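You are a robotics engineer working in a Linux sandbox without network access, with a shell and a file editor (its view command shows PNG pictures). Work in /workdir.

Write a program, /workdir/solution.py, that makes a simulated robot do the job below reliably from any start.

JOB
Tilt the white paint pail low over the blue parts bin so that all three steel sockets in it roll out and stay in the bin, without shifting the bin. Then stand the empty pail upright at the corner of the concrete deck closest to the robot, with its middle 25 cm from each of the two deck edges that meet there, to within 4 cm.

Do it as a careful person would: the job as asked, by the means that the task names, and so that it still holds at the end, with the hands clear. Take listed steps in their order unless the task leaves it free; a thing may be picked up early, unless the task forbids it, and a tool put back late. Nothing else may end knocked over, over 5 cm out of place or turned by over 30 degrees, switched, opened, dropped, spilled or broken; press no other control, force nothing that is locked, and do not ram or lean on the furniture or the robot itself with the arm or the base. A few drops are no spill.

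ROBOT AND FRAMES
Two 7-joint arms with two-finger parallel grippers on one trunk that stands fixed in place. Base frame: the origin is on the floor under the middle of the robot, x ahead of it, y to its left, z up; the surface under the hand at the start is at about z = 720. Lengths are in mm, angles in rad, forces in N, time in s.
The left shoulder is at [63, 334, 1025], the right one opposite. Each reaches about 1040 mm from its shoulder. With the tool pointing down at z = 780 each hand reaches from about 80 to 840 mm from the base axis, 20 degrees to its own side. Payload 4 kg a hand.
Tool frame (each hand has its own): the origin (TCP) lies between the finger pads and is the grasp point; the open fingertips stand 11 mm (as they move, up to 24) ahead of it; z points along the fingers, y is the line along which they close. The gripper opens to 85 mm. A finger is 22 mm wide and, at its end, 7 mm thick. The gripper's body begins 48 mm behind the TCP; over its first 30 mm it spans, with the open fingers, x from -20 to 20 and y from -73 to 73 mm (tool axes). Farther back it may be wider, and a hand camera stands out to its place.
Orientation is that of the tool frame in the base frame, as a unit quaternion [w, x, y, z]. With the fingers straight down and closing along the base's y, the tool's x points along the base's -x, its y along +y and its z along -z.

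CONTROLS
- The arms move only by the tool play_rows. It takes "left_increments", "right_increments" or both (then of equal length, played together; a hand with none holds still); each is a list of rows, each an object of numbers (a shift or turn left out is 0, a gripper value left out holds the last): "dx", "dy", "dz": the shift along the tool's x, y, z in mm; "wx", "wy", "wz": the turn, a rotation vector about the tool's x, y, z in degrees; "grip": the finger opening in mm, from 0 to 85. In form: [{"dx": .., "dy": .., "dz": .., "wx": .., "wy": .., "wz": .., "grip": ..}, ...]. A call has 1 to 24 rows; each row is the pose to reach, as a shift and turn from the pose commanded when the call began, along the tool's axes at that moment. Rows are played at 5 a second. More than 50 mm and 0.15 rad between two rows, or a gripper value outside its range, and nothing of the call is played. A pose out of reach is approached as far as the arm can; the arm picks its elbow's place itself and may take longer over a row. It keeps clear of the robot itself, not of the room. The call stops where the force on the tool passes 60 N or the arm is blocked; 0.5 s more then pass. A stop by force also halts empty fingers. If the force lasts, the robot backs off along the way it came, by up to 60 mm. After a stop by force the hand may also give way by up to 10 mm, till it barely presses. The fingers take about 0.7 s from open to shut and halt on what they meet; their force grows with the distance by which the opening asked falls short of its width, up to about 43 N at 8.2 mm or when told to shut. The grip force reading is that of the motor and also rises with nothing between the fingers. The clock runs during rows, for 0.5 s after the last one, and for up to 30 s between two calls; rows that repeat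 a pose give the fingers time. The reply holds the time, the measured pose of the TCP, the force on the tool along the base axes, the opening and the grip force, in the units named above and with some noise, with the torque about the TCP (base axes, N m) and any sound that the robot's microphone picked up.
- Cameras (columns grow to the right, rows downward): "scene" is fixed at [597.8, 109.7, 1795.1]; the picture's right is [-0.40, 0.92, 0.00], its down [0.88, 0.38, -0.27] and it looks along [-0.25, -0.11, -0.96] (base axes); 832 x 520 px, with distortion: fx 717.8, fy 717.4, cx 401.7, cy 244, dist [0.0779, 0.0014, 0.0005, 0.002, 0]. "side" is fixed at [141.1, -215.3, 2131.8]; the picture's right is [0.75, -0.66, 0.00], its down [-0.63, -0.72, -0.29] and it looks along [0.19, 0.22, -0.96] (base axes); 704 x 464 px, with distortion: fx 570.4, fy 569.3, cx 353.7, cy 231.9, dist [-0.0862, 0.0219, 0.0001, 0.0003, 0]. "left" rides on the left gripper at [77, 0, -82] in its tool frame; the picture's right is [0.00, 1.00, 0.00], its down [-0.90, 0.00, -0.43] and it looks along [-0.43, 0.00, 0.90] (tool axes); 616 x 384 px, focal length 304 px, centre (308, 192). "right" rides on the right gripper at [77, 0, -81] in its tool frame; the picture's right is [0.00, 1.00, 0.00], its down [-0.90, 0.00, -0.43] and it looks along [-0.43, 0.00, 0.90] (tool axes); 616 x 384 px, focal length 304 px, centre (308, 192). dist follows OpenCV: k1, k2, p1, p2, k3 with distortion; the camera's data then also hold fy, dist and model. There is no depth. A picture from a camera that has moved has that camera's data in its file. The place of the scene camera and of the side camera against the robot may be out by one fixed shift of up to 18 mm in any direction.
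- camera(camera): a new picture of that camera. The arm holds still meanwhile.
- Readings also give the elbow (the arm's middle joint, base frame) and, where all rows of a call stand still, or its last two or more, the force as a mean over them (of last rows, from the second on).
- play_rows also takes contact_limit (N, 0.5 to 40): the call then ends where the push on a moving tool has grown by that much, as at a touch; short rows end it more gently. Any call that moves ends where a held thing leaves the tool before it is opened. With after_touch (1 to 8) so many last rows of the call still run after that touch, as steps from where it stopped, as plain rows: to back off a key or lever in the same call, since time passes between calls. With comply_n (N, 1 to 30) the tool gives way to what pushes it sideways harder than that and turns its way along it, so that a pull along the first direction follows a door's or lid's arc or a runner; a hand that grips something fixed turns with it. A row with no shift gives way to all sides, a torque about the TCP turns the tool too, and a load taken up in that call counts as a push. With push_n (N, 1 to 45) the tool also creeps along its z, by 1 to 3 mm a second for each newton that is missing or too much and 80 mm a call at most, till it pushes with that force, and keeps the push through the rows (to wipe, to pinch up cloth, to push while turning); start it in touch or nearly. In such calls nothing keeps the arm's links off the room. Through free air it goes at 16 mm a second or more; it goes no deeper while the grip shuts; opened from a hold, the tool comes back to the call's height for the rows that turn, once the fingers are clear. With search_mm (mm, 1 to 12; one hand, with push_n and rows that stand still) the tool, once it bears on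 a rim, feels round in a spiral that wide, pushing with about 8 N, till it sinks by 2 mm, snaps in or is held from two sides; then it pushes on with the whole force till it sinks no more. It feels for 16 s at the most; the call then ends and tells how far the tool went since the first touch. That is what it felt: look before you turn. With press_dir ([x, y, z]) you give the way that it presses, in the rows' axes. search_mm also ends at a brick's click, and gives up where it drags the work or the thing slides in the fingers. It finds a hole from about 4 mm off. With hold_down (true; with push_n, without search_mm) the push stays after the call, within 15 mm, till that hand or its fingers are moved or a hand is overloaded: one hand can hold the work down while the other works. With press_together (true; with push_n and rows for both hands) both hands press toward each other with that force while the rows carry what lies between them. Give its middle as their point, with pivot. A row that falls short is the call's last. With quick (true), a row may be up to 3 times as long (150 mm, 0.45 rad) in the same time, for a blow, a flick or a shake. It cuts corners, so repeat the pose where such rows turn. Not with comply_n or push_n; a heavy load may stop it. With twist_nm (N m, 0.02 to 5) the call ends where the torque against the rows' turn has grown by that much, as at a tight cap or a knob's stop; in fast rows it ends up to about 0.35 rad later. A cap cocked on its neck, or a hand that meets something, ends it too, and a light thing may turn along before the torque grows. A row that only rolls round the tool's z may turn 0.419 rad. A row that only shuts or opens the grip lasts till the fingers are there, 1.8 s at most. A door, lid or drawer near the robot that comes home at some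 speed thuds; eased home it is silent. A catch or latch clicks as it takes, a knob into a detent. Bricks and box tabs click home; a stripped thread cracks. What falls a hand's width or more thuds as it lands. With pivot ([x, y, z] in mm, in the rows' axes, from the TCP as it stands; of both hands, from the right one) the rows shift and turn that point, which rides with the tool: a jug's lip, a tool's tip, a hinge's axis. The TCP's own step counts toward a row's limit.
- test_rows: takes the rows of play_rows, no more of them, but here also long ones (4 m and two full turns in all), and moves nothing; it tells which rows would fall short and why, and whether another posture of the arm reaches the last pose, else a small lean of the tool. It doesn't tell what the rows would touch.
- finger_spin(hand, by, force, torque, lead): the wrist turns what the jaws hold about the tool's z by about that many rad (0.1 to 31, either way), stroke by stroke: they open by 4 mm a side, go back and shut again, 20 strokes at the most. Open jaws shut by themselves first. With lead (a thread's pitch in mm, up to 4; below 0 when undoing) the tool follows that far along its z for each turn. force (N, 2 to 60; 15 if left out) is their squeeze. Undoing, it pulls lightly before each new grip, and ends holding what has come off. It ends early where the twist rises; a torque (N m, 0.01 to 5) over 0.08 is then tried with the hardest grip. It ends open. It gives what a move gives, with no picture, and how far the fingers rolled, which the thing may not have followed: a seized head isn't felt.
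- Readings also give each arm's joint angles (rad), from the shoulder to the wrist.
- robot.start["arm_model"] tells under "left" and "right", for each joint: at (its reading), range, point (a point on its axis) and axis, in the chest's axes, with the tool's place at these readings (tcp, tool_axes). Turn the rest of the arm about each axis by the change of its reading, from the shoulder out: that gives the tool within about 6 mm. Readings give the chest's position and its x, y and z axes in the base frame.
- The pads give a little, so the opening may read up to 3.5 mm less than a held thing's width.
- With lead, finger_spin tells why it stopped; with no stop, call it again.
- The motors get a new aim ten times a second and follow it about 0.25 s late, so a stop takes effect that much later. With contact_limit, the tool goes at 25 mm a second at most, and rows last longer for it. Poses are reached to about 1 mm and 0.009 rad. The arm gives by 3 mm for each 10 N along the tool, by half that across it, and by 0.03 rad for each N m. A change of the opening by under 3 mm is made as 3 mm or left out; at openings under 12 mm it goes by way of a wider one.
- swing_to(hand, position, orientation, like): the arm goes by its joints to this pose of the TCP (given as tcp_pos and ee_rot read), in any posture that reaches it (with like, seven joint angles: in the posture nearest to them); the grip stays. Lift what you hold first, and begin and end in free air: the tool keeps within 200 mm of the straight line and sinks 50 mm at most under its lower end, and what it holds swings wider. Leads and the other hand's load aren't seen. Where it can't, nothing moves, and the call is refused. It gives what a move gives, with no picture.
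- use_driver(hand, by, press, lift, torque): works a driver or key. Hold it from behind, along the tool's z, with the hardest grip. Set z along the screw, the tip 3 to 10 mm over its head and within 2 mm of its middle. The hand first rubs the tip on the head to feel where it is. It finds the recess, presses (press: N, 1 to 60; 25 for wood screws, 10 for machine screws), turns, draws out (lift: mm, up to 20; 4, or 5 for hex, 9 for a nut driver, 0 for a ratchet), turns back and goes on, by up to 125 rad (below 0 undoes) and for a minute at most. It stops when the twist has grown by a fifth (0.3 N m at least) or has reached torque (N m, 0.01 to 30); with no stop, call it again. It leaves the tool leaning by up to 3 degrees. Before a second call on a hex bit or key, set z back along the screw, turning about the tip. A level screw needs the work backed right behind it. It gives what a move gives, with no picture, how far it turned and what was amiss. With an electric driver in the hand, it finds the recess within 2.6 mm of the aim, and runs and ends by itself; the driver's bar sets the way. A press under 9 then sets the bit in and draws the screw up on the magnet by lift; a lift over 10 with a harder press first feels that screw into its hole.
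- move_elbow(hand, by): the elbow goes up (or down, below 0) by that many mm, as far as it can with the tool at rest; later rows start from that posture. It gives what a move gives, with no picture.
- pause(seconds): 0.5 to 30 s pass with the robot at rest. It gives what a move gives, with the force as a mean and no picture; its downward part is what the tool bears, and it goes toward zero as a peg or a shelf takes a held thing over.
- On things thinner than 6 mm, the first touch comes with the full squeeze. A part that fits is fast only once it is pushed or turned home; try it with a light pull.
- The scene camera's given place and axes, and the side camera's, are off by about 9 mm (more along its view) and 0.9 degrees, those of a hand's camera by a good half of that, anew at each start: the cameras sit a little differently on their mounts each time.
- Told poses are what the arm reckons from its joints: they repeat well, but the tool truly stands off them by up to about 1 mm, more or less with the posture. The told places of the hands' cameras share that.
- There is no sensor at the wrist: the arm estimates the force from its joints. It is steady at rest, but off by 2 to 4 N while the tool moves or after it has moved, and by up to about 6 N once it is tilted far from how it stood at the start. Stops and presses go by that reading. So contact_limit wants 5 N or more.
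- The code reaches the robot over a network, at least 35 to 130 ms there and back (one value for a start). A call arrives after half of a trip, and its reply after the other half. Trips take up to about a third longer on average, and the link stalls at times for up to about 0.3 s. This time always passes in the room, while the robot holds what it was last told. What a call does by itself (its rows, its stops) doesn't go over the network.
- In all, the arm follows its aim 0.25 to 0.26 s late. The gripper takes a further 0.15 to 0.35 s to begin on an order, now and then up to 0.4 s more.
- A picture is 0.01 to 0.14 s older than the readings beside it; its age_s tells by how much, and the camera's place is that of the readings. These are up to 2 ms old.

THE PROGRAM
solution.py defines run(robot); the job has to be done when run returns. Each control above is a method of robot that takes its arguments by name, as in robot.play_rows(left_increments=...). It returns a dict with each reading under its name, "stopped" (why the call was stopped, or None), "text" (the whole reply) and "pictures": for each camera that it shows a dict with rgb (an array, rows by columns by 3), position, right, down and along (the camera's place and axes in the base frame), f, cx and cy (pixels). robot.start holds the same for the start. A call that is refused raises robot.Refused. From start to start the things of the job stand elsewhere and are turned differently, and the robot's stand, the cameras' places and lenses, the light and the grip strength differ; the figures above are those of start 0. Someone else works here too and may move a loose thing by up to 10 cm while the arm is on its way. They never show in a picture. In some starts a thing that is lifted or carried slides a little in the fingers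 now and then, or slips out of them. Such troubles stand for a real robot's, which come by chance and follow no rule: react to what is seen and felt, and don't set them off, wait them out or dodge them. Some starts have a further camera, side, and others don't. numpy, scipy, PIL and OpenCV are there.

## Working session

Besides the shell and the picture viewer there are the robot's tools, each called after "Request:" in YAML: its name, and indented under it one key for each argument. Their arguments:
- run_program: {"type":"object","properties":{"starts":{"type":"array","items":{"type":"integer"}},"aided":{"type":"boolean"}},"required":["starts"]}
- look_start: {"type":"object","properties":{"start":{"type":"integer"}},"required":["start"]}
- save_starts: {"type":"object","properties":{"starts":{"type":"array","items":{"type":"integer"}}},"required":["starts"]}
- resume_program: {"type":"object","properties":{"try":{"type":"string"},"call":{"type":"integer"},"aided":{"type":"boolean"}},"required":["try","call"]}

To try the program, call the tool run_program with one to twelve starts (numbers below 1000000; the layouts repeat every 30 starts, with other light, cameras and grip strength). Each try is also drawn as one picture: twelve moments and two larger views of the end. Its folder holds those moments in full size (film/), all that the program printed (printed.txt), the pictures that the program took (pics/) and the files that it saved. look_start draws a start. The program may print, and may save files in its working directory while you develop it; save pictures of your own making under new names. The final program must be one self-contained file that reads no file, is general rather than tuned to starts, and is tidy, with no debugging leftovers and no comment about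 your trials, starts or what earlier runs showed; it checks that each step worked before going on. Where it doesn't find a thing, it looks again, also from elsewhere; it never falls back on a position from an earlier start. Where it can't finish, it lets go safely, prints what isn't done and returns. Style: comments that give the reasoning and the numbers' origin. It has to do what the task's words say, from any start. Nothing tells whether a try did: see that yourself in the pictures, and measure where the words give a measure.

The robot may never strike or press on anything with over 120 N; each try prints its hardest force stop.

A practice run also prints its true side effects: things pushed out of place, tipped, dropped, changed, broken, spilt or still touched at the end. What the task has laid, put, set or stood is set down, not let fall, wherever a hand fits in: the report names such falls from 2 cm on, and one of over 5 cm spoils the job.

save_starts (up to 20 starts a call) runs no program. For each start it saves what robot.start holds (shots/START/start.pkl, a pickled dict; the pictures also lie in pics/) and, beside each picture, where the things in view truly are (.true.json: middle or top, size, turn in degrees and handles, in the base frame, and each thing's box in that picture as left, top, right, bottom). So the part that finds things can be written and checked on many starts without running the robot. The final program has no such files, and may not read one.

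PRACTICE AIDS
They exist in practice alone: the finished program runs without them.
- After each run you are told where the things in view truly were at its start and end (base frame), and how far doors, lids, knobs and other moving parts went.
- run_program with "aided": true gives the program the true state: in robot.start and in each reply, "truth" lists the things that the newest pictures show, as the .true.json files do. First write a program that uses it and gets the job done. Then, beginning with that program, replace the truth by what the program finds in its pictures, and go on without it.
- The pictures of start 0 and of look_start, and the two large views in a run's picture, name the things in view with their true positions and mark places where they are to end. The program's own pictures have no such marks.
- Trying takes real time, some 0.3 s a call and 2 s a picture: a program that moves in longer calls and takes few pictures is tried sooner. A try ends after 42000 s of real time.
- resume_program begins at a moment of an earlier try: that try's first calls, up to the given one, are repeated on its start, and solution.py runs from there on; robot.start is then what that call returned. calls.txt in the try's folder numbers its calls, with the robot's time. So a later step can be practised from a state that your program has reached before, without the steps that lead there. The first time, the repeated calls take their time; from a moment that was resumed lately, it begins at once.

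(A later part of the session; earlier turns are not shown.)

Request:
run_program:
  starts: [54,60,61,62,63,64,65,66,67,68,69,70]

```text
start 54: the program ran to its end; ended at 376 s after 224 calls; force stops 0; side effects: none; picture: runs/018_start54/film.png
truly, at the start (base frame, mm): paint pail middle [430.0, -80.0, 815.0], turned -90.0 degrees; parts bin middle [520.0, 175.0, 782.0], turned -11.0 degrees; 14 mm socket middle [430.0, -110.0, 740.0], turned -90.0 degrees; 17 mm socket middle [405.0, -80.0, 740.0], turned -90.0 degrees; 19 mm socket middle [455.0, -80.0, 740.0], turned -90.0 degrees; deck end top [410.0, -230.0, 720.0], turned -90.0 degrees; pail handle middle [474.0, -30.0, 907.0], turned to -0.0 degrees (shut 0.0, open 160.0)
truly, at the end (base frame, mm): paint pail middle [461.0, -249.0, 815.0], turned -102.0 degrees; parts bin middle [520.0, 175.0, 782.0], turned -11.0 degrees; 14 mm socket middle [577.0, 244.0, 734.0], turned 169.0 degrees; 17 mm socket middle [486.0, 235.0, 737.0], turned 174.0 degrees; 19 mm socket middle [584.0, 213.0, 740.0], turned 138.0 degrees; deck end top [410.0, -230.0, 720.0], turned -90.0 degrees
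truly, parts that move: pail handle turns from 0 (shut) to 160 (open) degrees: -0 at the start, -0 to 0.1 on the way, -0 at the end; degreaser bottle trigger turns from 0 (shut) to 20 (open) degrees: -0 at the start, -0 to -0 on the way, -0 at the end
Looking again: the pail slid in the fingers
Done.

start 60: the program ran to its end; ended at 198 s after 116 calls; force stops 0; side effects: none; picture: runs/018_start60/film.png
truly, at the start (base frame, mm): paint pail middle [430.0, -80.0, 815.0], turned -90.0 degrees; parts bin middle [506.0, 179.0, 782.0], turned -78.0 degrees; 14 mm socket middle [430.0, -110.0, 740.0], turned -90.0 degrees; 17 mm socket middle [405.0, -80.0, 740.0], turned -90.0 degrees; 19 mm socket middle [455.0, -80.0, 740.0], turned -90.0 degrees; deck end top [410.0, -230.0, 720.0], turned -90.0 degrees; pail handle middle [474.0, -30.0, 907.0], turned to -0.0 degrees (shut 0.0, open 160.0)
truly, at the end (base frame, mm): paint pail middle [445.0, -241.0, 815.0], turned -106.0 degrees; parts bin middle [506.0, 180.0, 782.0], turned -78.0 degrees; 14 mm socket middle [448.0, 181.0, 735.0], turned 33.0 degrees; 17 mm socket middle [488.0, 234.0, 740.0], turned 70.0 degrees; 19 mm socket middle [516.0, 238.0, 740.0], turned -107.0 degrees; deck end top [410.0, -230.0, 720.0], turned -90.0 degrees
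truly, parts that move: pail handle turns from 0 (shut) to 160 (open) degrees: -0 at the start, -0 to -0 on the way, -0 at the end; degreaser bottle trigger turns from 0 (shut) to 20 (open) degrees: -0 at the start, -0 to -0 on the way, -0 at the end
Done.

start 61: the program ran to its end; ended at 230 s after 151 calls; force stops 0; side effects: none; picture: runs/018_start61/film.png
truly, at the start (base frame, mm): paint pail middle [430.0, -80.0, 815.0], turned -90.0 degrees; parts bin middle [311.0, 159.0, 782.0], turned 18.0 degrees; 14 mm socket middle [430.0, -110.0, 740.0], turned -90.0 degrees; 17 mm socket middle [405.0, -80.0, 740.0], turned -90.0 degrees; 19 mm socket middle [455.0, -80.0, 740.0], turned -90.0 degrees; deck end top [410.0, -230.0, 720.0], turned -90.0 degrees; pail handle middle [474.0, -30.0, 907.0], turned to -0.0 degrees (shut 0.0, open 160.0)
truly, at the end (base frame, mm): paint pail middle [458.0, -255.0, 815.0], turned 83.0 degrees; parts bin middle [311.0, 159.0, 782.0], turned 18.0 degrees; 14 mm socket middle [266.0, 144.0, 735.0], turned 148.0 degrees; 17 mm socket middle [322.0, 144.0, 737.0], turned 155.0 degrees; 19 mm socket middle [274.0, 111.0, 738.0], turned 22.0 degrees; deck end top [410.0, -230.0, 720.0], turned -90.0 degrees
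truly, parts that move: pail handle turns from 0 (shut) to 160 (open) degrees: -0 at the start, -0 to -0 on the way, -0 at the end; degreaser bottle trigger turns from 0 (shut) to 20 (open) degrees: -0 at the start, -0 to -0 on the way, -0 at the end
Done.

start 62: the program ran to its end; ended at 214 s after 137 calls; force stops 0; side effects: none; picture: runs/018_start62/film.png
truly, at the start (base frame, mm): paint pail middle [430.0, -80.0, 815.0], turned -90.0 degrees; parts bin middle [688.0, 204.0, 782.0], turned -56.0 degrees; 14 mm socket middle [430.0, -110.0, 740.0], turned -90.0 degrees; 17 mm socket middle [405.0, -80.0, 740.0], turned -90.0 degrees; 19 mm socket middle [455.0, -80.0, 740.0], turned -90.0 degrees; deck end top [410.0, -230.0, 720.0], turned -90.0 degrees; pail handle middle [474.0, -30.0, 907.0], turned to -0.0 degrees (shut 0.0, open 160.0)
truly, at the end (base frame, mm): paint pail middle [453.0, -233.0, 815.0], turned -102.0 degrees; parts bin middle [687.0, 205.0, 782.0], turned -56.0 degrees; 14 mm socket middle [660.0, 255.0, 740.0], turned -48.0 degrees; 17 mm socket middle [707.0, 212.0, 737.0], turned 40.0 degrees; 19 mm socket middle [740.0, 271.0, 738.0], turned -17.0 degrees; deck end top [410.0, -230.0, 720.0], turned -90.0 degrees
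truly, parts that move: pail handle turns from 0 (shut) to 160 (open) degrees: -0 at the start, -0 to -0 on the way, -0 at the end; degreaser bottle trigger turns from 0 (shut) to 20 (open) degrees: -0 at the start, -0 to -0 on the way, -0 at the end
Done.

start 63: the program ran to its end; ended at 206 s after 131 calls; force stops 0; side effects: none; picture: runs/018_start63/film.png
truly, at the start (base frame, mm): paint pail middle [480.0, -80.0, 815.0], turned -90.0 degrees; parts bin middle [456.0, 364.0, 782.0], turned -43.0 degrees; 14 mm socket middle [480.0, -110.0, 740.0], turned -90.0 degrees; 17 mm socket middle [455.0, -80.0, 740.0], turned -90.0 degrees; 19 mm socket middle [505.0, -80.0, 740.0], turned -90.0 degrees; deck end top [460.0, -230.0, 720.0], turned -90.0 degrees; pail handle middle [524.0, -30.0, 907.0], turned to -0.0 degrees (shut 0.0, open 160.0)
truly, at the end (base frame, mm): paint pail middle [509.0, -250.0, 815.0], turned -131.0 degrees; parts bin middle [455.0, 366.0, 782.0], turned -43.0 degrees; 14 mm socket middle [413.0, 367.0, 740.0], turned 166.0 degrees; 17 mm socket middle [459.0, 454.0, 736.0], turned -45.0 degrees; 19 mm socket middle [443.0, 424.0, 737.0], turned -150.0 degrees
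truly, parts that move: pail handle turns from 0 (shut) to 160 (open) degrees: -0 at the start, -0 to -0 on the way, -0 at the end; degreaser bottle trigger turns from 0 (shut) to 20 (open) degrees: -0 at the start, -0 to -0 on the way, -0 at the end
Done.

start 64: the program ran to its end; ended at 263 s after 170 calls; force stops 0; side effects: none; picture: runs/018_start64/film.png
truly, at the start (base frame, mm): paint pail middle [430.0, -130.0, 815.0], turned -90.0 degrees; parts bin middle [434.0, 303.0, 782.0], turned 145.0 degrees; 14 mm socket middle [430.0, -160.0, 740.0], turned -90.0 degrees; 17 mm socket middle [405.0, -130.0, 740.0], turned -90.0 degrees; 19 mm socket middle [455.0, -130.0, 740.0], turned -90.0 degrees; deck end top [410.0, -280.0, 720.0], turned -90.0 degrees; pail handle middle [474.0, -80.0, 907.0], turned to -0.0 degrees (shut 0.0, open 160.0)
truly, at the end (base frame, mm): paint pail middle [448.0, -302.0, 815.0], turned -6.0 degrees; parts bin middle [434.0, 303.0, 782.0], turned 145.0 degrees; 14 mm socket middle [435.0, 399.0, 734.0], turned -54.0 degrees; 17 mm socket middle [391.0, 268.0, 740.0], turned 120.0 degrees; 19 mm socket middle [425.0, 303.0, 740.0], turned 80.0 degrees
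truly, parts that move: pail handle turns from 0 (shut) to 160 (open) degrees: -0 at the start, -0 to -0 on the way, -0 at the end; degreaser bottle trigger turns from 0 (shut) to 20 (open) degrees: -0 at the start, -0 to -0 on the way, -0 at the end
Looking again: the pail slid in the fingers
Done.

start 65: the program ran to its end; ended at 199 s after 154 calls; force stops 0; side effects: none; picture: runs/018_start65/film.png
truly, at the start (base frame, mm): paint pail middle [430.0, -30.0, 815.0], turned -90.0 degrees; parts bin middle [462.0, 497.0, 782.0], turned 116.0 degrees; 14 mm socket middle [430.0, -60.0, 740.0], turned -90.0 degrees; 17 mm socket middle [405.0, -30.0, 740.0], turned -90.0 degrees; 19 mm socket middle [455.0, -30.0, 740.0], turned -90.0 degrees; deck end top [410.0, -180.0, 720.0], turned -90.0 degrees; pail handle middle [474.0, 20.0, 907.0], turned to -0.0 degrees (shut 0.0, open 160.0)
truly, at the end (base frame, mm): paint pail middle [450.0, -195.0, 815.0], turned -62.0 degrees; parts bin middle [462.0, 497.0, 782.0], turned 116.0 degrees; 14 mm socket middle [483.0, 566.0, 735.0], turned -155.0 degrees; 17 mm socket middle [406.0, 530.0, 736.0], turned -59.0 degrees; 19 mm socket middle [476.0, 521.0, 740.0], turned 96.0 degrees; deck end top [410.0, -180.0, 720.0], turned -90.0 degrees
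truly, parts that move: pail handle turns from 0 (shut) to 160 (open) degrees: -0 at the start, -0 to -0 on the way, -0 at the end; degreaser bottle trigger turns from 0 (shut) to 20 (open) degrees: -0 at the start, -0 to -0 on the way, -0 at the end
Done.

start 66: the program ran to its end; ended at 226 s after 142 calls; force stops 0; side effects: none; picture: runs/018_start66/film.png
truly, at the start (base frame, mm): paint pail middle [480.0, -80.0, 815.0], turned -90.0 degrees; parts bin middle [358.0, 358.0, 782.0], turned 55.0 degrees; 14 mm socket middle [480.0, -110.0, 740.0], turned -90.0 degrees; 17 mm socket middle [455.0, -80.0, 740.0], turned -90.0 degrees; 19 mm socket middle [505.0, -80.0, 740.0], turned -90.0 degrees; deck end top [460.0, -230.0, 720.0], turned -90.0 degrees; pail handle middle [524.0, -30.0, 907.0], turned to -0.0 degrees (shut 0.0, open 160.0)
truly, at the end (base frame, mm): paint pail middle [503.0, -248.0, 815.0], turned -89.0 degrees; parts bin middle [359.0, 361.0, 782.0], turned 55.0 degrees; 14 mm socket middle [300.0, 453.0, 740.0], turned -139.0 degrees; 17 mm socket middle [362.0, 356.0, 740.0], turned 12.0 degrees; 19 mm socket middle [322.0, 442.0, 738.0], turned -26.0 degrees; deck end top [460.0, -230.0, 720.0], turned -90.0 degrees
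truly, parts that move: pail handle turns from 0 (shut) to 160 (open) degrees: -0 at the start, -0 to -0 on the way, -0 at the end; degreaser bottle trigger turns from 0 (shut) to 20 (open) degrees: -0 at the start, -0 to -0 on the way, -0 at the end
Done.

start 67: the program ran to its end; ended at 634 s after 373 calls; force stops 0; side effects: none; picture: runs/018_start67/film.png
truly, at the start (base frame, mm): paint pail middle [430.0, -80.0, 815.0], turned -90.0 degrees; parts bin middle [341.0, 361.0, 782.0], turned -105.0 degrees; 14 mm socket middle [430.0, -110.0, 740.0], turned -90.0 degrees; 17 mm socket middle [405.0, -80.0, 740.0], turned -90.0 degrees; 19 mm socket middle [455.0, -80.0, 740.0], turned -90.0 degrees; deck end top [410.0, -230.0, 720.0], turned -90.0 degrees; pail handle middle [474.0, -30.0, 907.0], turned to -0.0 degrees (shut 0.0, open 160.0)
truly, at the end (base frame, mm): paint pail middle [449.0, -250.0, 815.0], turned -88.0 degrees; parts bin middle [341.0, 362.0, 782.0], turned -105.0 degrees; 14 mm socket middle [445.0, 356.0, 735.0], turned -21.0 degrees; 17 mm socket middle [306.0, 373.0, 737.0], turned 54.0 degrees; 19 mm socket middle [320.0, 414.0, 738.0], turned -167.0 degrees; deck end top [410.0, -230.0, 720.0], turned -90.0 degrees
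truly, parts that move: pail handle turns from 0 (shut) to 160 (open) degrees: -0 at the start, -0 to 0.3 on the way, -0 at the end; degreaser bottle trigger turns from 0 (shut) to 20 (open) degrees: -0 at the start, -0 to -0 on the way, -0 at the end
Looking again: the pail slid in the fingers
Looking again: the pail slid in the fingers
Looking again: the pail slid in the fingers
Looking again: the pail has been moved
Looking again: the pail slid in the fingers
Looking again: the pail slid in the fingers
Looking again: the pail slid in the fingers
Done.

start 68: the program ran to its end; ended at 196 s after 136 calls; force stops 0; side effects: none; picture: runs/018_start68/film.png
truly, at the start (base frame, mm): paint pail middle [430.0, -30.0, 815.0], turned -90.0 degrees; parts bin middle [554.0, 388.0, 782.0], turned -6.0 degrees; 14 mm socket middle [430.0, -60.0, 740.0], turned -90.0 degrees; 17 mm socket middle [405.0, -30.0, 740.0], turned -90.0 degrees; 19 mm socket middle [455.0, -30.0, 740.0], turned -90.0 degrees; deck end top [410.0, -180.0, 720.0], turned -90.0 degrees; pail handle middle [474.0, 20.0, 907.0], turned to -0.0 degrees (shut 0.0, open 160.0)
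truly, at the end (base frame, mm): paint pail middle [447.0, -195.0, 815.0], turned -93.0 degrees; parts bin middle [554.0, 388.0, 782.0], turned -6.0 degrees; 14 mm socket middle [593.0, 485.0, 740.0], turned -89.0 degrees; 17 mm socket middle [556.0, 471.0, 737.0], turned 175.0 degrees; 19 mm socket middle [589.0, 459.0, 737.0], turned 165.0 degrees; deck end top [410.0, -180.0, 720.0], turned -90.0 degrees
truly, parts that move: pail handle turns from 0 (shut) to 160 (open) degrees: -0 at the start, -0 to -0 on the way, -0 at the end; degreaser bottle trigger turns from 0 (shut) to 20 (open) degrees: -0 at the start, -0 to -0 on the way, -0 at the end
Done.

start 69: the program ran to its end; ended at 307 s after 206 calls; force stops 0; side effects: none; picture: runs/018_start69/film.png
truly, at the start (base frame, mm): paint pail middle [430.0, -80.0, 815.0], turned -90.0 degrees; parts bin middle [464.0, 426.0, 782.0], turned -46.0 degrees; 14 mm socket middle [430.0, -110.0, 740.0], turned -90.0 degrees; 17 mm socket middle [405.0, -80.0, 740.0], turned -90.0 degrees; 19 mm socket middle [455.0, -80.0, 740.0], turned -90.0 degrees; deck end top [410.0, -230.0, 720.0], turned -90.0 degrees; pail handle middle [474.0, -30.0, 907.0], turned to -0.0 degrees (shut 0.0, open 160.0)
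truly, at the end (base frame, mm): paint pail middle [458.0, -255.0, 815.0], turned -113.0 degrees; parts bin middle [464.0, 427.0, 782.0], turned -46.0 degrees; 14 mm socket middle [501.0, 455.0, 735.0], turned 99.0 degrees; 17 mm socket middle [462.0, 476.0, 737.0], turned -147.0 degrees; 19 mm socket middle [412.0, 447.0, 738.0], turned 118.0 degrees; deck end top [410.0, -230.0, 720.0], turned -90.0 degrees
truly, parts that move: pail handle turns from 0 (shut) to 160 (open) degrees: -0 at the start, -0 to 0.1 on the way, -0 at the end; degreaser bottle trigger turns from 0 (shut) to 20 (open) degrees: -0 at the start, -0 to -0 on the way, -0 at the end
Looking again: the pail slid in the fingers
Looking again: the pail slid in the fingers
Done.

start 70: the program ran to its end; ended at 1269 s after 544 calls; force stops 0; side effects: pail tipped; picture: runs/018_start70/film.png
truly, at the start (base frame, mm): paint pail middle [430.0, -80.0, 815.0], turned -90.0 degrees; parts bin middle [658.0, 171.0, 782.0], turned 149.0 degrees; 14 mm socket middle [430.0, -110.0, 740.0], turned -90.0 degrees; 17 mm socket middle [405.0, -80.0, 740.0], turned -90.0 degrees; 19 mm socket middle [455.0, -80.0, 740.0], turned -90.0 degrees; deck end top [410.0, -230.0, 720.0], turned -90.0 degrees; pail handle middle [474.0, -30.0, 907.0], turned to -0.0 degrees (shut 0.0, open 160.0)
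truly, at the end (base frame, mm): paint pail middle [1060.0, 247.0, 798.0], turned -74.0 degrees; parts bin middle [658.0, 171.0, 782.0], turned 149.0 degrees; 14 mm socket middle [569.0, 119.0, 735.0], turned -88.0 degrees; 17 mm socket middle [729.0, 205.0, 737.0], turned -141.0 degrees; 19 mm socket middle [613.0, 190.0, 738.0], turned 115.0 degrees; deck end top [410.0, -230.0, 720.0], turned -90.0 degrees
truly, parts that move: pail handle turns from 0 (shut) to 160 (open) degrees: -0 at the start, -0 to 0.1 on the way, 0 at the end; degreaser bottle trigger turns from 0 (shut) to 20 (open) degrees: -0 at the start, -0 to -0 on the way, -0 at the end
Looking again: the pail slid in the fingers
Looking again: the pail is not in the fingers
Looking again: the pail is not in sight
Looking again: the pail is not in sight
Looking again: the pail is not in sight
Looking again: the pail is not in sight
Looking again: the pail is not in sight
Looking again: the pail is not in sight
Looking again: the pail is not in sight
Looking again: the pail is not in sight
Looking again: the pail is not in sight
Looking again: the pail is not in sight
Looking again: the pail is not in sight
Looking again: the pail is not in sight
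Looking again: the pail is not in sight
Looking again: the pail is not in sight
Looking again: the pail is not in sight
Looking again: the pail is not in sight
Looking again: the pail is not in sight
Looking again: the pail is not in sight
Not done: the pail is not empty; only 0 sockets show in the bin; the pail is not at the corner.
```

```bash
cd /workdir; ls; ls runs | tail -30; cat runs/018_start70/printed.txt | head -80; ls runs/018_start70
```

```text
dev
mk.sh
pics
runs
shots
solution.py
src
start0
012_start43
012_start44
012_start45
012_start46
012_start47
012_start6
013_start48
013_start49
013_start50
013_start51
013_start52
013_start53
013_start54
013_start55
013_start56
013_start57
013_start58
013_start59
018_start54
018_start60
018_start61
018_start62
018_start63
018_start64
018_start65
018_start66
018_start67
018_start68
018_start69
018_start70
Looking again: the pail slid in the fingers
Looking again: the pail is not in the fingers
Looking again: the pail is not in sight
Looking again: the pail is not in sight
Looking again: the pail is not in sight
Looking again: the pail is not in sight
Looking again: the pail is not in sight
Looking again: the pail is not in sight
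Looking again: the pail is not in sight
Looking again: the pail is not in sight
Looking again: the pail is not in sight
Looking again: the pail is not in sight
Looking again: the pail is not in sight
Looking again: the pail is not in sight
Looking again: the pail is not in sight
Looking again: the pail is not in sight
Looking again: the pail is not in sight
Looking again: the pail is not in sight
Looking again: the pail is not in sight
Looking again: the pail is not in sight
Not done: the pail is not empty; only 0 sockets show in the bin; the pail is not at the corner.
calls.txt
film
film.png
log.txt
pics
pics.pkl
printed.txt
solution.py
```

```bash
cd /workdir; cat src/5_job.py; wc -l src/*.py
```

```text
# ----------------------------------------------------------------------------------------- holding

class Lost(Trouble):
    """The pail is no longer in the hand."""


class Hold:
    """The pail in one hand. Moves are given as poses of the pail, and each is followed by a look at it."""

    def __init__(self, hands, hand, pail_grasp):
        self.hands, self.hand = hands, hand
        self.as_gripped = self.in_hand = np.linalg.inv(pail_grasp)
        self.in_sight, self.slide, self.swing = True, 0.0, 0.0
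        self.feel()
        # The fingers have just centred the wall, so whatever the first picture shows amiss is the
        # camera's own offset. Later pictures are measured against it.
        tries = grid(*[np.arange(-12, 13, 2.5)] * 3, [0], [0])
        self.first_fit = self.fit(tries, (1, 1, 1, 0, DEG))
        log('first', np.round(self.first_fit / [1, 1, 1, DEG, DEG], 1), round(self.match, 2))
        if self.match < 0.5:
            raise Trouble("the pail does not stand as it should in the fingers")

    def feel(self):
        if self.hands.width(self.hand) < 1.2:   # on the wall the fingers stop 3 to 5 apart
            raise Lost("the pail is not in the fingers")

    @staticmethod
    def displaced(tries):
        """Rows of (x, y, z, turn about y, turn about x) in the tool's frame, as poses."""
        return shift(tries[..., :3]) @ turn(Y, tries[..., 3]) @ turn(X, tries[..., 4])

    def fit(self, tries, steps):
        view, tool = self.hands.view(self.hand), self.hands.pose(self.hand)

        def match(rows, blur=3):
            return pail_match(view, tool @ self.displaced(rows) @ self.as_gripped, blur, 144)

        fits = [climb(match, tries[k], steps) for k in np.argsort(-match(tries, 7))[:3]]
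        best, self.match = max(fits, key=lambda fit: fit[1])
        return best

    def watch(self):
        """Measure how the pail lies in the hand: between the pads it can slide along z and swing about y."""
        self.feel()
        tries = self.first_fit + grid([0], [0], np.arange(-12, 61, 3), np.arange(-33, 34, 3) * DEG, [0])
        change = (self.fit(tries, (0, 1, 2, 1.5 * DEG, DEG)) - self.first_fit) * (0, 0, 1, 1, 1)
        self.in_sight = self.match > 0.5
        if self.in_sight:
            self.in_hand = self.displaced(change) @ self.as_gripped
            self.slide, self.swing = change[2:4]
        log('watch', np.round(change / [1, 1, 1, DEG, DEG], 1), round(self.match, 2))

    def check(self, slide=24):
        """The fingers reach 58 down the wall. Small slides are made up for, larger ones call for a new grip."""
        if not self.in_sight or self.slide > slide or abs(self.swing) > 14 * DEG:
            raise Trouble("the pail slid in the fingers")

    def pose(self):
        return self.hands.pose(self.hand) @ self.in_hand

    def move(self, poses, step=25, strict=True):
        """Take the pail through these poses. Unless strict, only its loss is Trouble."""
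        tools = [self.hands.pose(self.hand)]
        for tool in np.asarray(poses) @ np.linalg.inv(self.in_hand):
            tools += steps_between(tools[-1], tool, step, 8 * DEG)
        try:
            self.hands.play(self.hand, tools[1:])
        except Trouble:
            if strict:
                raise
        finally:
            self.watch()
        if strict:
            self.check()

    def set_down(self):
        """Stand the pail where it is, feeling for the deck, and let go."""
        here = self.pose()
        rest = standing(*carried(here, -PAIL_H * Z[None])[0, :2], bearing(here[:3, 0]))
        self.move([shift(12 * Z) @ rest], 10, strict=False)
        for _ in range(3):  # the force reading is rough, so a touch well above the deck is felt for again
            self.hands.feel_toward(self.hand, shift(-24 * Z) @ rest @ np.linalg.inv(self.in_hand), 6, step=3)
            if self.pose()[2, 3] < rest[2, 3] + 7:
                break
        self.hands.let_go(self.hand)


# ----------------------------------------------------------------------------------------- the job

class Job:
    ROUNDS = 20

    def __init__(self, robot):
        self.hands = Hands(robot)
        self.scene = Record(corner=None, yaw=None)
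        self.pours = self.troubles = 0
        self.delivered = False
        self.undone = ["nothing could be begun"]

    def locate_corner(self):
        """The deck's corner nearest to the robot, looking from further out till one shows."""
        def from_inside(view):      # from beyond an edge, the slab's side passes for its top
            corner = find_corner(view)
            inside = corner is not None and carried(np.linalg.inv(corner), view.eye[None])[0, :2].min() > 20
            return corner if inside else None

        for x, y in ((340, 330), (420, 200), (340, 600), (550, 450)):
            corners = [self.hands.look_down(find_corner, (x, side * y), 1290, self.troubles % 3) for side in (1, -1)]
            corners = [corner for corner in corners if corner is not None]
            if corners:
                rough = min(corners, key=lambda corner: length(corner[:2, 3]))
                corner = self.hands.look_down(from_inside, place(rough @ shift([130, 130, 0]))[:2], 1220)
                if corner is not None and length(place(corner - rough)) < 70:
                    return corner
        raise Trouble("no corner of the deck is in sight")

    def seek(self, name, hints, find):
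        """Look down on each hinted spot, then all over the deck, till the thing is found right under the camera."""
        sweep = list(grid((400, 620), (0, 350, -350)))
        for attempt, spot in enumerate([hint for hint in hints if hint is not None][:2] + sweep):
            for _ in range(3):
                found = self.hands.look_down(find, spot, 1195, (attempt + self.troubles) % 4)
                if found is None:
                    break
                if length(found.spot - spot) < 30:      # from there the pail's wall hides no socket
                    return found
                spot = found.spot
        raise Trouble(f"the {name} is not in sight")

    def survey(self):
        """Find bin and pail roughly with the fixed cameras, then exactly from right above."""
        hands, scene = self.hands, self.scene
        for hand in HANDS:
            hands.park(hand)
        if scene.corner is None:
            scene.corner = self.locate_corner()
            for hand in HANDS:
                hands.park(hand)
        views = {camera: hands.view(camera) for camera in (*hands.fixed_cameras, *HANDS)}

        def bin_in(view):
            pose = find_bin(view)
            return pose if pose is None else Record(spot=pose[:2, 3], pose=pose, view=view)

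        def pail_in(view):
            spot = find_standing_pail(view, view.eye[:2] - 300, view.eye[:2] + 300)
            return spot if spot is None else Record(spot=spot, view=view)

        rough = [views[camera] for camera in hands.fixed_cameras]
        bin_ = self.seek("bin", [found.spot for found in map(bin_in, rough) if found], bin_in)
        pail = self.seek("pail", [find_standing_pail(view, (150, -800), (1000, 800)) for view in rough], pail_in)
        scene.bin, scene.spot = bin_.pose, pail.spot
        scene.yaw, scene.bail_raised = find_bail([pail.view, bin_.view, *rough], scene.spot, scene.yaw)
        scene.bare = {camera: bare_deck(view, scene.spot) for camera, view in views.items() if view.clipped <= 0.5}
        scene.pail_empty = steel_in_pail(pail.view, scene.spot) < 80     # one socket shows 250 or more
        scene.sockets = sockets_in_bin(bin_.view, scene.bin)
        for attempt in (2, 4):      # a socket in the shade of a wall may only show from elsewhere
            if scene.pail_empty and scene.sockets < SOCKETS:
                again = hands.look_down(bin_in, bin_.spot, 1195, attempt)
                scene.sockets = max(scene.sockets, sockets_in_bin(again.view, again.pose) if again else 0)
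        log('survey', np.round(scene.spot), np.round(np.array([scene.yaw, scene.bail_raised]) / DEG), 'steel', steel_in_pail(pail.view, scene.spot), scene.sockets, 'bin', np.round(scene.bin[:2, 3]),
            round(bearing(scene.bin[:3, 0]) / DEG), 'corner', np.round(scene.corner[:2, 3]), round(bearing(scene.corner[:3, 0]) / DEG, 1))

    def check_bin(self, busy_hand):
        """Blue where there was bare deck means that someone has moved the bin."""
        middle = place(self.scene.bin) + BIN_H / 2 * Z
        for camera, bare in self.scene.bare.items():
            if camera != busy_hand:
                view = self.hands.view(camera)
                near = view.covered([middle + ring(260, 0, 16)])
                fresh = cv2.morphologyEx(view.blue & bare & near, cv2.MORPH_OPEN, disc(1))
                log('binwatch', camera, round(fresh.sum() * view.pixel_size(middle) ** 2))
                if fresh.sum() * view.pixel_size(middle) ** 2 > 600:    # a strip of 4 along its short side
                    raise Trouble("the bin has been moved")

    def pick_up(self, plans):
        """Grip the pail for the first of the plans that the robot confirms."""
        hands, scene = self.hands, self.scene
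        for plan in plans[:4]:
            hands.take_over(plan.hand)
            hands.grip(plan.hand, OPENING)
            hands.travel(plan.hand, standing(*scene.spot, scene.yaw) @ plan.grasp @ shift(-HOVER * Z), plan.posture)
            if hands.can_follow(plan.hand, plan.path @ plan.grasp):
                break
        else:
            raise Trouble("no way to take the pail is within reach")
        # A last look from close by: the pail may have been moved while the arm was on its way.
        spot = find_standing_pail(hands.view(plan.hand), scene.spot - 40, scene.spot + 40)
        log('hover', plan.hand, round(plan.rating, 2), spot)
        if spot is None or length(spot - scene.spot) > 22:
            raise Trouble("the pail has been moved")
        there = standing(*spot, scene.yaw) @ plan.grasp
        hands.line(plan.hand, there @ shift(-(GRIP_DEPTH + 30) * Z))
        hands.feel_toward(plan.hand, there, 10)
        if length(place(hands.pose(plan.hand) - there)) > 5:
            raise Trouble("the fingers met something on their way down")
        hands.grip(plan.hand, 0)
        return plan, Hold(hands, plan.hand, plan.grasp)

    def tilt(self, hold, pour, full_tilt):
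        """Pour, and bring the pail upright again whatever happens.

        Tilted steadily, the sockets stick and then rush out together, hard enough to shift the
        light bin. So the pail is rocked, a little further each time, and they inch to the lip.
        """
        peaks = np.r_[np.arange(102, 115, 0.8) * DEG, np.linspace(116 * DEG, full_tilt, 5)]
        rocks = peaks[:, None] - np.array([7, 0, 7, 14]) * DEG
        hold.check(slide=12)    # tilted, the pail would not land on its foot, so the grip has to be nearly whole
        self.check_bin(hold.hand)
        try:
            for tilts in np.array_split(np.linspace(0, START_OF_POUR, 22)[1:], 3):
                hold.move(pour_poses(pour, tilts))
            for tilts in np.array_split(rocks, 4):
                self.check_bin(hold.hand)
                hold.move(pour_poses(pour, tilts.ravel()), 40)
        finally:
            hold.feel()
            reached = np.arccos(hold.pose()[2, 2].clip(-1, 1))
            back = np.linspace(reached, 0, int(reached / (5 * DEG)) + 2)[1:]
            for tilts in np.array_split(back, 1 + len(back) // 10):
                hold.move(pour_poses(pour, tilts), strict=False)

    def carry(self, plans, full_tilt=None):
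        """One pick-and-place, with a pour at its end if the plan has one."""
        plan, hold = self.pick_up(plans)
        try:
            hold.move([shift(CARRY * Z) @ hold.pose()], 10)
            way = length(np.diff(place(plan.carry), axis=0)).sum()
            for part in np.array_split(plan.carry[1:], min(1 + int(way / 130), 4)):
                self.check_bin(hold.hand)
                hold.move(part)
            if full_tilt:
                self.tilt(hold, plan.pour, full_tilt)
        finally:
            hold.feel()
            self.scene.yaw = bearing(hold.pose()[:3, 0])
            hold.set_down()

    def step(self):
        """Look, and do the next thing. True once nothing more can be done."""
        self.survey()
        scene, arms = self.scene, self.hands.arms
        goal = place(scene.corner @ shift([INSET, INSET, 0]))[:2]
        # Of the 40 allowed, the corner's place may take 12. A pail just set there is known better
        # from the arm than from the camera, which is off by about 10 and need only confirm it.
        at_corner = length(scene.spot - goal) < (26 if self.delivered else 15)
        self.delivered = False
        self.undone = [what for what, done in (("the pail is not empty", scene.pail_empty),
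                                               (f"only {scene.sockets} sockets show in the bin", scene.sockets >= SOCKETS),
                                               ("the pail is not at the corner", at_corner)) if not done]
        if not scene.pail_empty or not (scene.sockets or self.pours):
            full_tilt = FULL_TILT + min(self.pours, 2) * 7 * DEG
            plans = plan_pours(arms, scene, full_tilt) or plan_pours(arms, scene, full_tilt := FULL_TILT)
            if plans:
                self.carry(plans, full_tilt)
                self.pours += 1
            else:
                self.carry(plan_moves(arms, scene, scene.bin[:2, 3]))
        elif not at_corner:
            self.carry(plan_moves(arms, scene, goal))
            self.delivered = True
        else:
            return True
        return False

    def clear_hands(self):
        for hand in HANDS:
            self.hands.let_go(hand)
        for hand in HANDS:
            self.hands.park(hand)


def run(robot):
    job = Job(robot)
    done = False
    for _ in range(job.ROUNDS):
        try:
            done = job.step()
        except (Trouble, robot.Refused) as trouble:
            print("Looking again:", trouble)
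            job.troubles += 1
        try:
            job.clear_hands()
        except (Trouble, robot.Refused) as trouble:
            print("A hand is not back:", trouble)
        if done:
            break
    print(f"Not done: {'; '.join(job.undone)}." if job.undone else "Done.")
  130 src/1_base.py
  243 src/2_see.py
  202 src/3_arm.py
  184 src/4_plan.py
  290 src/5_job.py
 1049 total
```

```bash
cd /workdir; cat src/1_base.py src/3_arm.py
```

```text
"""Pour the sockets from the paint pail into the parts bin, then stand the pail at the deck's corner.

The pail is wider than the gripper, so it is pinched by its wall, on the side away from the bail.
It is carried upright just over the deck and only tilted beside the bin, about its lip. The work
goes in rounds: look at everything, plan one pick-and-place, do it while watching the pail in the
hand, let go. Whatever slips or is moved meanwhile is simply seen in the next round.

Lengths are in mm and angles in rad. Poses are 4 x 4 matrices, and most functions take stacks of
them. The pail's frame lies in the middle of its mouth, z out of the mouth, x toward the bail. The
bin's frame lies in the middle of its foot, x toward its high back wall.
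"""
import itertools
from types import SimpleNamespace as Record

import cv2
import numpy as np
from scipy.spatial.transform import Rotation

X, Y, Z = np.eye(3)
DEG = np.pi / 180

# Given with the job.
DECK = 720.0
SOCKETS = 3
INSET = 250.0           # of the pail's middle from both deck edges

# Sizes of the things, as measured in pictures.
PAIL_H = 190.0
PAIL_R = 76.0           # of the wall at the mouth
PAIL_OUT = 81.0         # over the bead at the mouth
DARK_R, DARK_DEPTH = 73.5, 138.0    # old paint makes the inside black below this circle
BAIL_SPAN, BAIL_REACH = 88.0, 109.0  # the bail is half an ellipse ...
BAIL_PIVOT, BAIL_REST = 14.0, 10 * DEG  # ... hinged this far under the mouth, resting a bit over level
BIN_HALF = np.array([117.5, 75.0])
BIN_H, BIN_FRONT_H, BIN_WALL = 125.0, 65.0, 8.0


# ---------------------------------------------------------------------------------------- geometry

def vec(x, y, z):
    return np.stack(np.broadcast_arrays(x, y, z), -1).astype(float)


def heading(angle):
    return vec(np.cos(angle), np.sin(angle), 0)


def bearing(v):
    return np.arctan2(v[..., 1], v[..., 0])


def length(v):
    return np.linalg.norm(v, axis=-1)


def wrap(angle):
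    return (angle + np.pi) % (2 * np.pi) - np.pi


def shift(by):
    by = np.asarray(by, float)
    pose = np.tile(np.eye(4), by.shape[:-1] + (1, 1))
    pose[..., :3, 3] = by
    return pose


def turn(axis, angle):
    cross = np.zeros((4, 4))
    cross[:3, :3] = np.cross(np.eye(3), axis)
    angle = np.asarray(angle, float)[..., None, None]
    return np.eye(4) + np.sin(angle) * cross + (1 - np.cos(angle)) * (cross @ cross)


def placed(position, rotation):
    pose = shift(position)
    pose[..., :3, :3] = rotation.as_matrix()
    return pose


def place(pose):
    return pose[..., :3, 3]


def carried(pose, points):
    """The points (n x 3) of a frame, as seen from outside it."""
    return points @ np.swapaxes(pose[..., :3, :3], -1, -2) + pose[..., None, :3, 3]


def turn_between(a, b):
    """Rotation vector from pose a to pose b, in a's axes."""
    return Rotation.from_matrix(np.swapaxes(a[..., :3, :3], -1, -2) @ b[..., :3, :3]).as_rotvec()


def ring(radius, z, count):
    return radius * heading(np.arange(count) * 2 * np.pi / count) + z * Z


def grid(*axes):
    return np.array(list(itertools.product(*axes)), float)


def deck_pose(x, y, yaw=0.0):
    return shift(vec(x, y, DECK)) @ turn(Z, yaw)


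def standing(x, y, yaw=0.0):
    """Pose of the pail upright on the deck."""
    return shift(PAIL_H * Z) @ deck_pose(x, y, yaw)


def bail_points(raised, count=13):
    along = np.linspace(-np.pi / 2, np.pi / 2, count)
    flat = vec(BAIL_REACH * np.cos(along), BAIL_SPAN * np.sin(along), 0)
    return carried(shift(-BAIL_PIVOT * Z) @ turn(Y, -np.asarray(raised)), flat)


def climb(score, start, steps, halvings=3):
    """Pattern search for the highest score; score takes a stack of parameter rows."""
    best, steps = np.array(start, float), np.array(steps, float)
    moves = grid(*[(0, -1, 1) if step else (0,) for step in steps])
    for _ in range(60):
        scores = score(best + moves * steps)
        k = np.argmax(scores)
        best = best + moves[k] * steps
        if k == 0:
            if halvings == 0:
                break
            steps, halvings = steps / 2, halvings - 1
    return best, scores[k]



# ------------------------------------------------------------------------------------------ moving

HANDS = ("left", "right")
DOWN = turn(Y, np.pi)   # fingers down; turned about z by an angle, the camera is opposite that heading
OPENING = 50.0          # leaves 20 to each side of the pail's bead
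HOVER = 85.0            # over the grip: the fingertips are 30 over the mouth, the camera sees all of it
SAFE_Z = 1085.0         # a swing may sink by 50, and the fingertips still pass over an upright bail
WRIST = 310.0           # behind the TCP
ARM_REACH = 690.0       # from shoulder to wrist, with the elbow well bent
CAMERA = shift([77, 0, -82]) @ turn(Y, -np.arctan2(0.43, 0.90))     # z is where it looks


class Trouble(Exception):
    """A step did not go as planned."""


class Arm:
    """Kinematics of one arm, for stacks of postures."""

    def __init__(self, start, hand):
        model = start["arm_model"][hand]
        chest = placed(start["chest position"], Rotation.from_matrix(np.transpose(start["chest axes"])))
        self.at = np.array(model["at"])
        self.limits = np.array(model["range"]).T
        self.points = carried(chest, np.array(model["point"]))
        self.axes = np.array(model["axis"]) @ chest[:3, :3].T
        self.axes /= length(self.axes)[:, None]
        self.tool = chest @ placed(model["tcp"], Rotation.from_matrix(np.transpose(model["tool_axes"])))
        self.shoulder = self.points[1]

    def forward(self, postures):
        """The tool's poses, and each joint's point and axis."""
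        chain, points, axes = shift(np.zeros((len(postures), 3))), [], []
        for point, axis, angle in zip(self.points, self.axes, (postures - self.at).T):
            points.append(chain[:, :3, :3] @ point + place(chain))
            axes.append(chain[:, :3, :3] @ axis)
            joint = turn(axis, angle)
            joint[:, :3, 3] = point - joint[:, :3, :3] @ point
            chain = chain @ joint
        return chain @ self.tool, np.stack(points, 1), np.stack(axes, 1)

    def follow(self, postures, goals, rounds=3, limited=True):
        """The nearest postures for these tool poses (damped least squares), and by how much they miss."""
        lever = 300     # about the hand's length: weighs turns against shifts
        middle, half = self.limits.mean(0), np.ptp(self.limits, axis=0) / 2
        for k in range(rounds + 1):
            tool, points, axes = self.forward(postures)
            twist = (tool[:, :3, :3] @ turn_between(tool, goals)[..., None])[..., 0]
            error = np.c_[(place(goals) - place(tool)) / lever, twist]
            if k == rounds:
                return postures, length(error) * lever
            effect = np.concatenate([np.cross(axes, place(tool)[:, None] - points) / lever, axes], -1)
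            jacobian = np.swapaxes(effect, 1, 2)
            inverse = effect @ np.linalg.inv(jacobian @ effect + 1e-3 * np.eye(6))
            # The spare freedom keeps the elbow up and the joints off their limits.
            out = (postures - middle) / half
            ease = -0.03 * (out * [0, 0, 2, 0, 0, 0, 0] + 4 * limited * out ** 7)[..., None]
            step = (inverse @ (error[..., None] - jacobian @ ease) + ease)[..., 0]
            postures = postures + step / np.maximum(1, np.abs(step).max(1, keepdims=True) / 0.4)
            postures = postures.clip(*self.limits) if limited else wrap(postures)

    def reach(self, goals):
        """Like follow, but from a plain elbow-up posture that points toward each goal."""
        plain = np.array([[0, 0.4, 0, 1.6, 0, 1.1, 0]])
        ahead = bearing(place(self.forward(plain)[0]) - self.shoulder)
        postures = plain.repeat(len(goals), 0)
        postures[:, 0] = wrap(bearing(place(goals) - self.shoulder) - ahead) * self.axes[0, 2]
        postures[:, 6] = turn_between(self.forward(postures)[0], goals) @ self.tool[:3, :3].T @ self.axes[6]
        return self.follow(self.follow(postures, goals, 12, limited=False)[0].clip(*self.limits), goals)

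    def slack(self, postures):
        """How far the joints are from their limits; an elbow within 0.4 of straight counts as there."""
        room = np.minimum(postures - self.limits[0], self.limits[1] - postures)
        return np.minimum(room.min(-1), postures[:, 3] - 0.4)

    def above(self, poses):
        """Where swings to and from these poses end: at a safe height, drawn in to be within reach."""
        wrist = place(poses @ shift(-WRIST * Z))
        rise = np.maximum(SAFE_Z - np.minimum(poses[..., 2, 3], wrist[..., 2]), 0)
        out = (wrist - self.shoulder) * (1, 1, 0)
        farthest = np.sqrt(ARM_REACH ** 2 - (wrist[..., 2] + rise - self.shoulder[2]) ** 2)
        return shift(out * np.minimum(farthest / length(out) - 1, 0)[..., None] + rise[..., None] * Z) @ poses


def steps_between(a, b, step, swivel):
    """Poses on the straight way from a to b, at most step mm and swivel rad apart."""
    twist = turn_between(a, b)
    count = int(max(length(place(b) - place(a)) / step, length(twist) / swivel)) + 1
    share = np.arange(1, count + 1)[:, None] / count
    return list(placed(place(a) + share * (place(b) - place(a)),
                       Rotation.from_matrix(a[:3, :3]) * Rotation.from_rotvec(share * twist)))


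class Hands:
    """The robot's controls in terms of poses. A move that fails raises Trouble."""

    def __init__(self, robot):
        self.robot = robot
        self.readings = robot.start
        self.arms = {hand: Arm(robot.start, hand) for hand in HANDS}
        self.fixed_cameras = [name for name in robot.start["pictures"] if name not in HANDS]

    def view(self, camera):
        return View(self.robot.camera(camera=camera)["pictures"][camera])

    def pose(self, hand):
        return placed(self.readings[f"{hand}_tcp_pos"],
                      Rotation.from_quat(np.roll(self.readings[f"{hand}_ee_rot"], -1)))

    def width(self, hand):
        return self.readings[f"{hand}_gripper_width"]

    def rows(self, hand, poses):
        # Counted from the measured pose, so that each call makes up for the sag left by the last.
        here, poses = self.pose(hand), np.array(poses)
        numbers = np.c_[place(np.linalg.inv(here) @ poses), turn_between(here, poses) / DEG]
        return [dict(zip(("dx", "dy", "dz", "wx", "wy", "wz"), row)) for row in numbers.tolist()]

    def check(self, hand, goal):
        if self.readings["stopped"]:
            raise Trouble(self.readings["stopped"])
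        here = self.pose(hand)
        if length(place(here) - place(goal)) > 10 or length(turn_between(here, goal)) > 4 * DEG:
            raise Trouble(f"the {hand} hand fell short of its aim")

    def play(self, hand, poses, **options):
        for k in range(0, len(poses), 24):
            batch = poses[k:k + 24]
            self.readings = self.robot.play_rows(**{f"{hand}_increments": self.rows(hand, batch)}, **options)
            self.check(hand, batch[-1])

    def line(self, hand, goal, step=40, **options):
        self.play(hand, steps_between(self.pose(hand), goal, step, 6 * DEG), **options)

    def feel_toward(self, hand, goal, force, step=8):
        """Go toward the goal till the tool meets this force."""
        rows = self.rows(hand, steps_between(self.pose(hand), goal, step, DEG))
        self.readings = self.robot.play_rows(**{f"{hand}_increments": rows[:24]}, contact_limit=force)

    def can_follow(self, hand, poses):
        rows = self.rows(hand, poses)
        return "fall short" not in self.robot.test_rows(**{f"{hand}_increments": rows})["text"]

    def grip(self, hand, opening):
        if abs(self.width(hand) - opening) > 3:
            self.readings = self.robot.play_rows(**{f"{hand}_increments": [{"grip": opening}] * 3})

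    def let_go(self, hand):
        """Open, and draw the fingers back along themselves, out of the pail's mouth."""
        if self.width(hand) < OPENING + 5 and self.pose(hand)[2, 3] < SAFE_Z - 10:
            self.grip(hand, OPENING)
            if self.pose(hand)[2, 2] < -0.7:
                self.line(hand, self.pose(hand) @ shift(-HOVER * Z), 20)
        self.grip(hand, 85)

    def travel(self, hand, goal, posture):
        """Take the empty hand to the goal, over everything on the deck."""
        arm, here = self.arms[hand], self.pose(hand)
        if here[2, 3] < SAFE_Z - 10:
            self.line(hand, arm.above(here))
        over = arm.above(goal)
        self.readings = self.robot.swing_to(
            hand=hand, position=place(over).tolist(), like=posture.tolist(),
            orientation=np.roll(Rotation.from_matrix(over[:3, :3]).as_quat(), 1).tolist())
        self.check(hand, over)
        if not np.allclose(over, goal):
            self.line(hand, goal)

    def park(self, hand):
        """Out of the other arm's way, at the hand's own side, with its camera looking in over the deck."""
        arm = self.arms[hand]
        outward = np.sign(arm.shoulder[1])
        goal = shift([270, 680 * outward, 1180]) @ turn(Z, -75 * DEG * outward) @ turn(Y, -10 * DEG) @ DOWN
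        if length(place(self.pose(hand)) - place(goal)) > 20:
            self.travel(hand, goal, arm.reach(goal[None])[0][0])

    def take_over(self, hand):
        self.park(HANDS[1 - HANDS.index(hand)])

    def look_down(self, find, spot, height, attempt=0):
        """What find makes of a picture from right over the spot; each attempt takes it another way round."""
        # Tipped by 6 degrees, so that the spot lies above the fingers in the picture.
        turns = turn(Z, np.arange(0, 360, 20) * DEG) @ turn(Y, -6 * DEG) @ DOWN
        goals = shift([*spot, height]) @ turns @ np.linalg.inv(CAMERA)
        choices = []
        for hand, arm in self.arms.items():
            in_reach = arm.above(goals)
            postures, miss = arm.reach(in_reach)
            ease = (np.minimum(arm.slack(postures), 0.5) - miss - length(place(in_reach - goals)) / 50
                    - length(place(goals) - arm.shoulder) / 1000 - length(place(goals - self.pose(hand))) / 5000)
            k = np.argsort(-ease)[2 * attempt]
            choices.append((-ease[k], hand, in_reach[k], postures[k]))
        for _, hand, goal, posture in sorted(choices):
            self.take_over(hand)
            self.travel(hand, goal, posture)
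            view = self.view(hand)
            found = find(view)
            if found is not None or view.clipped < 0.1:     # else the other camera may be better exposed
                break
        return found
```

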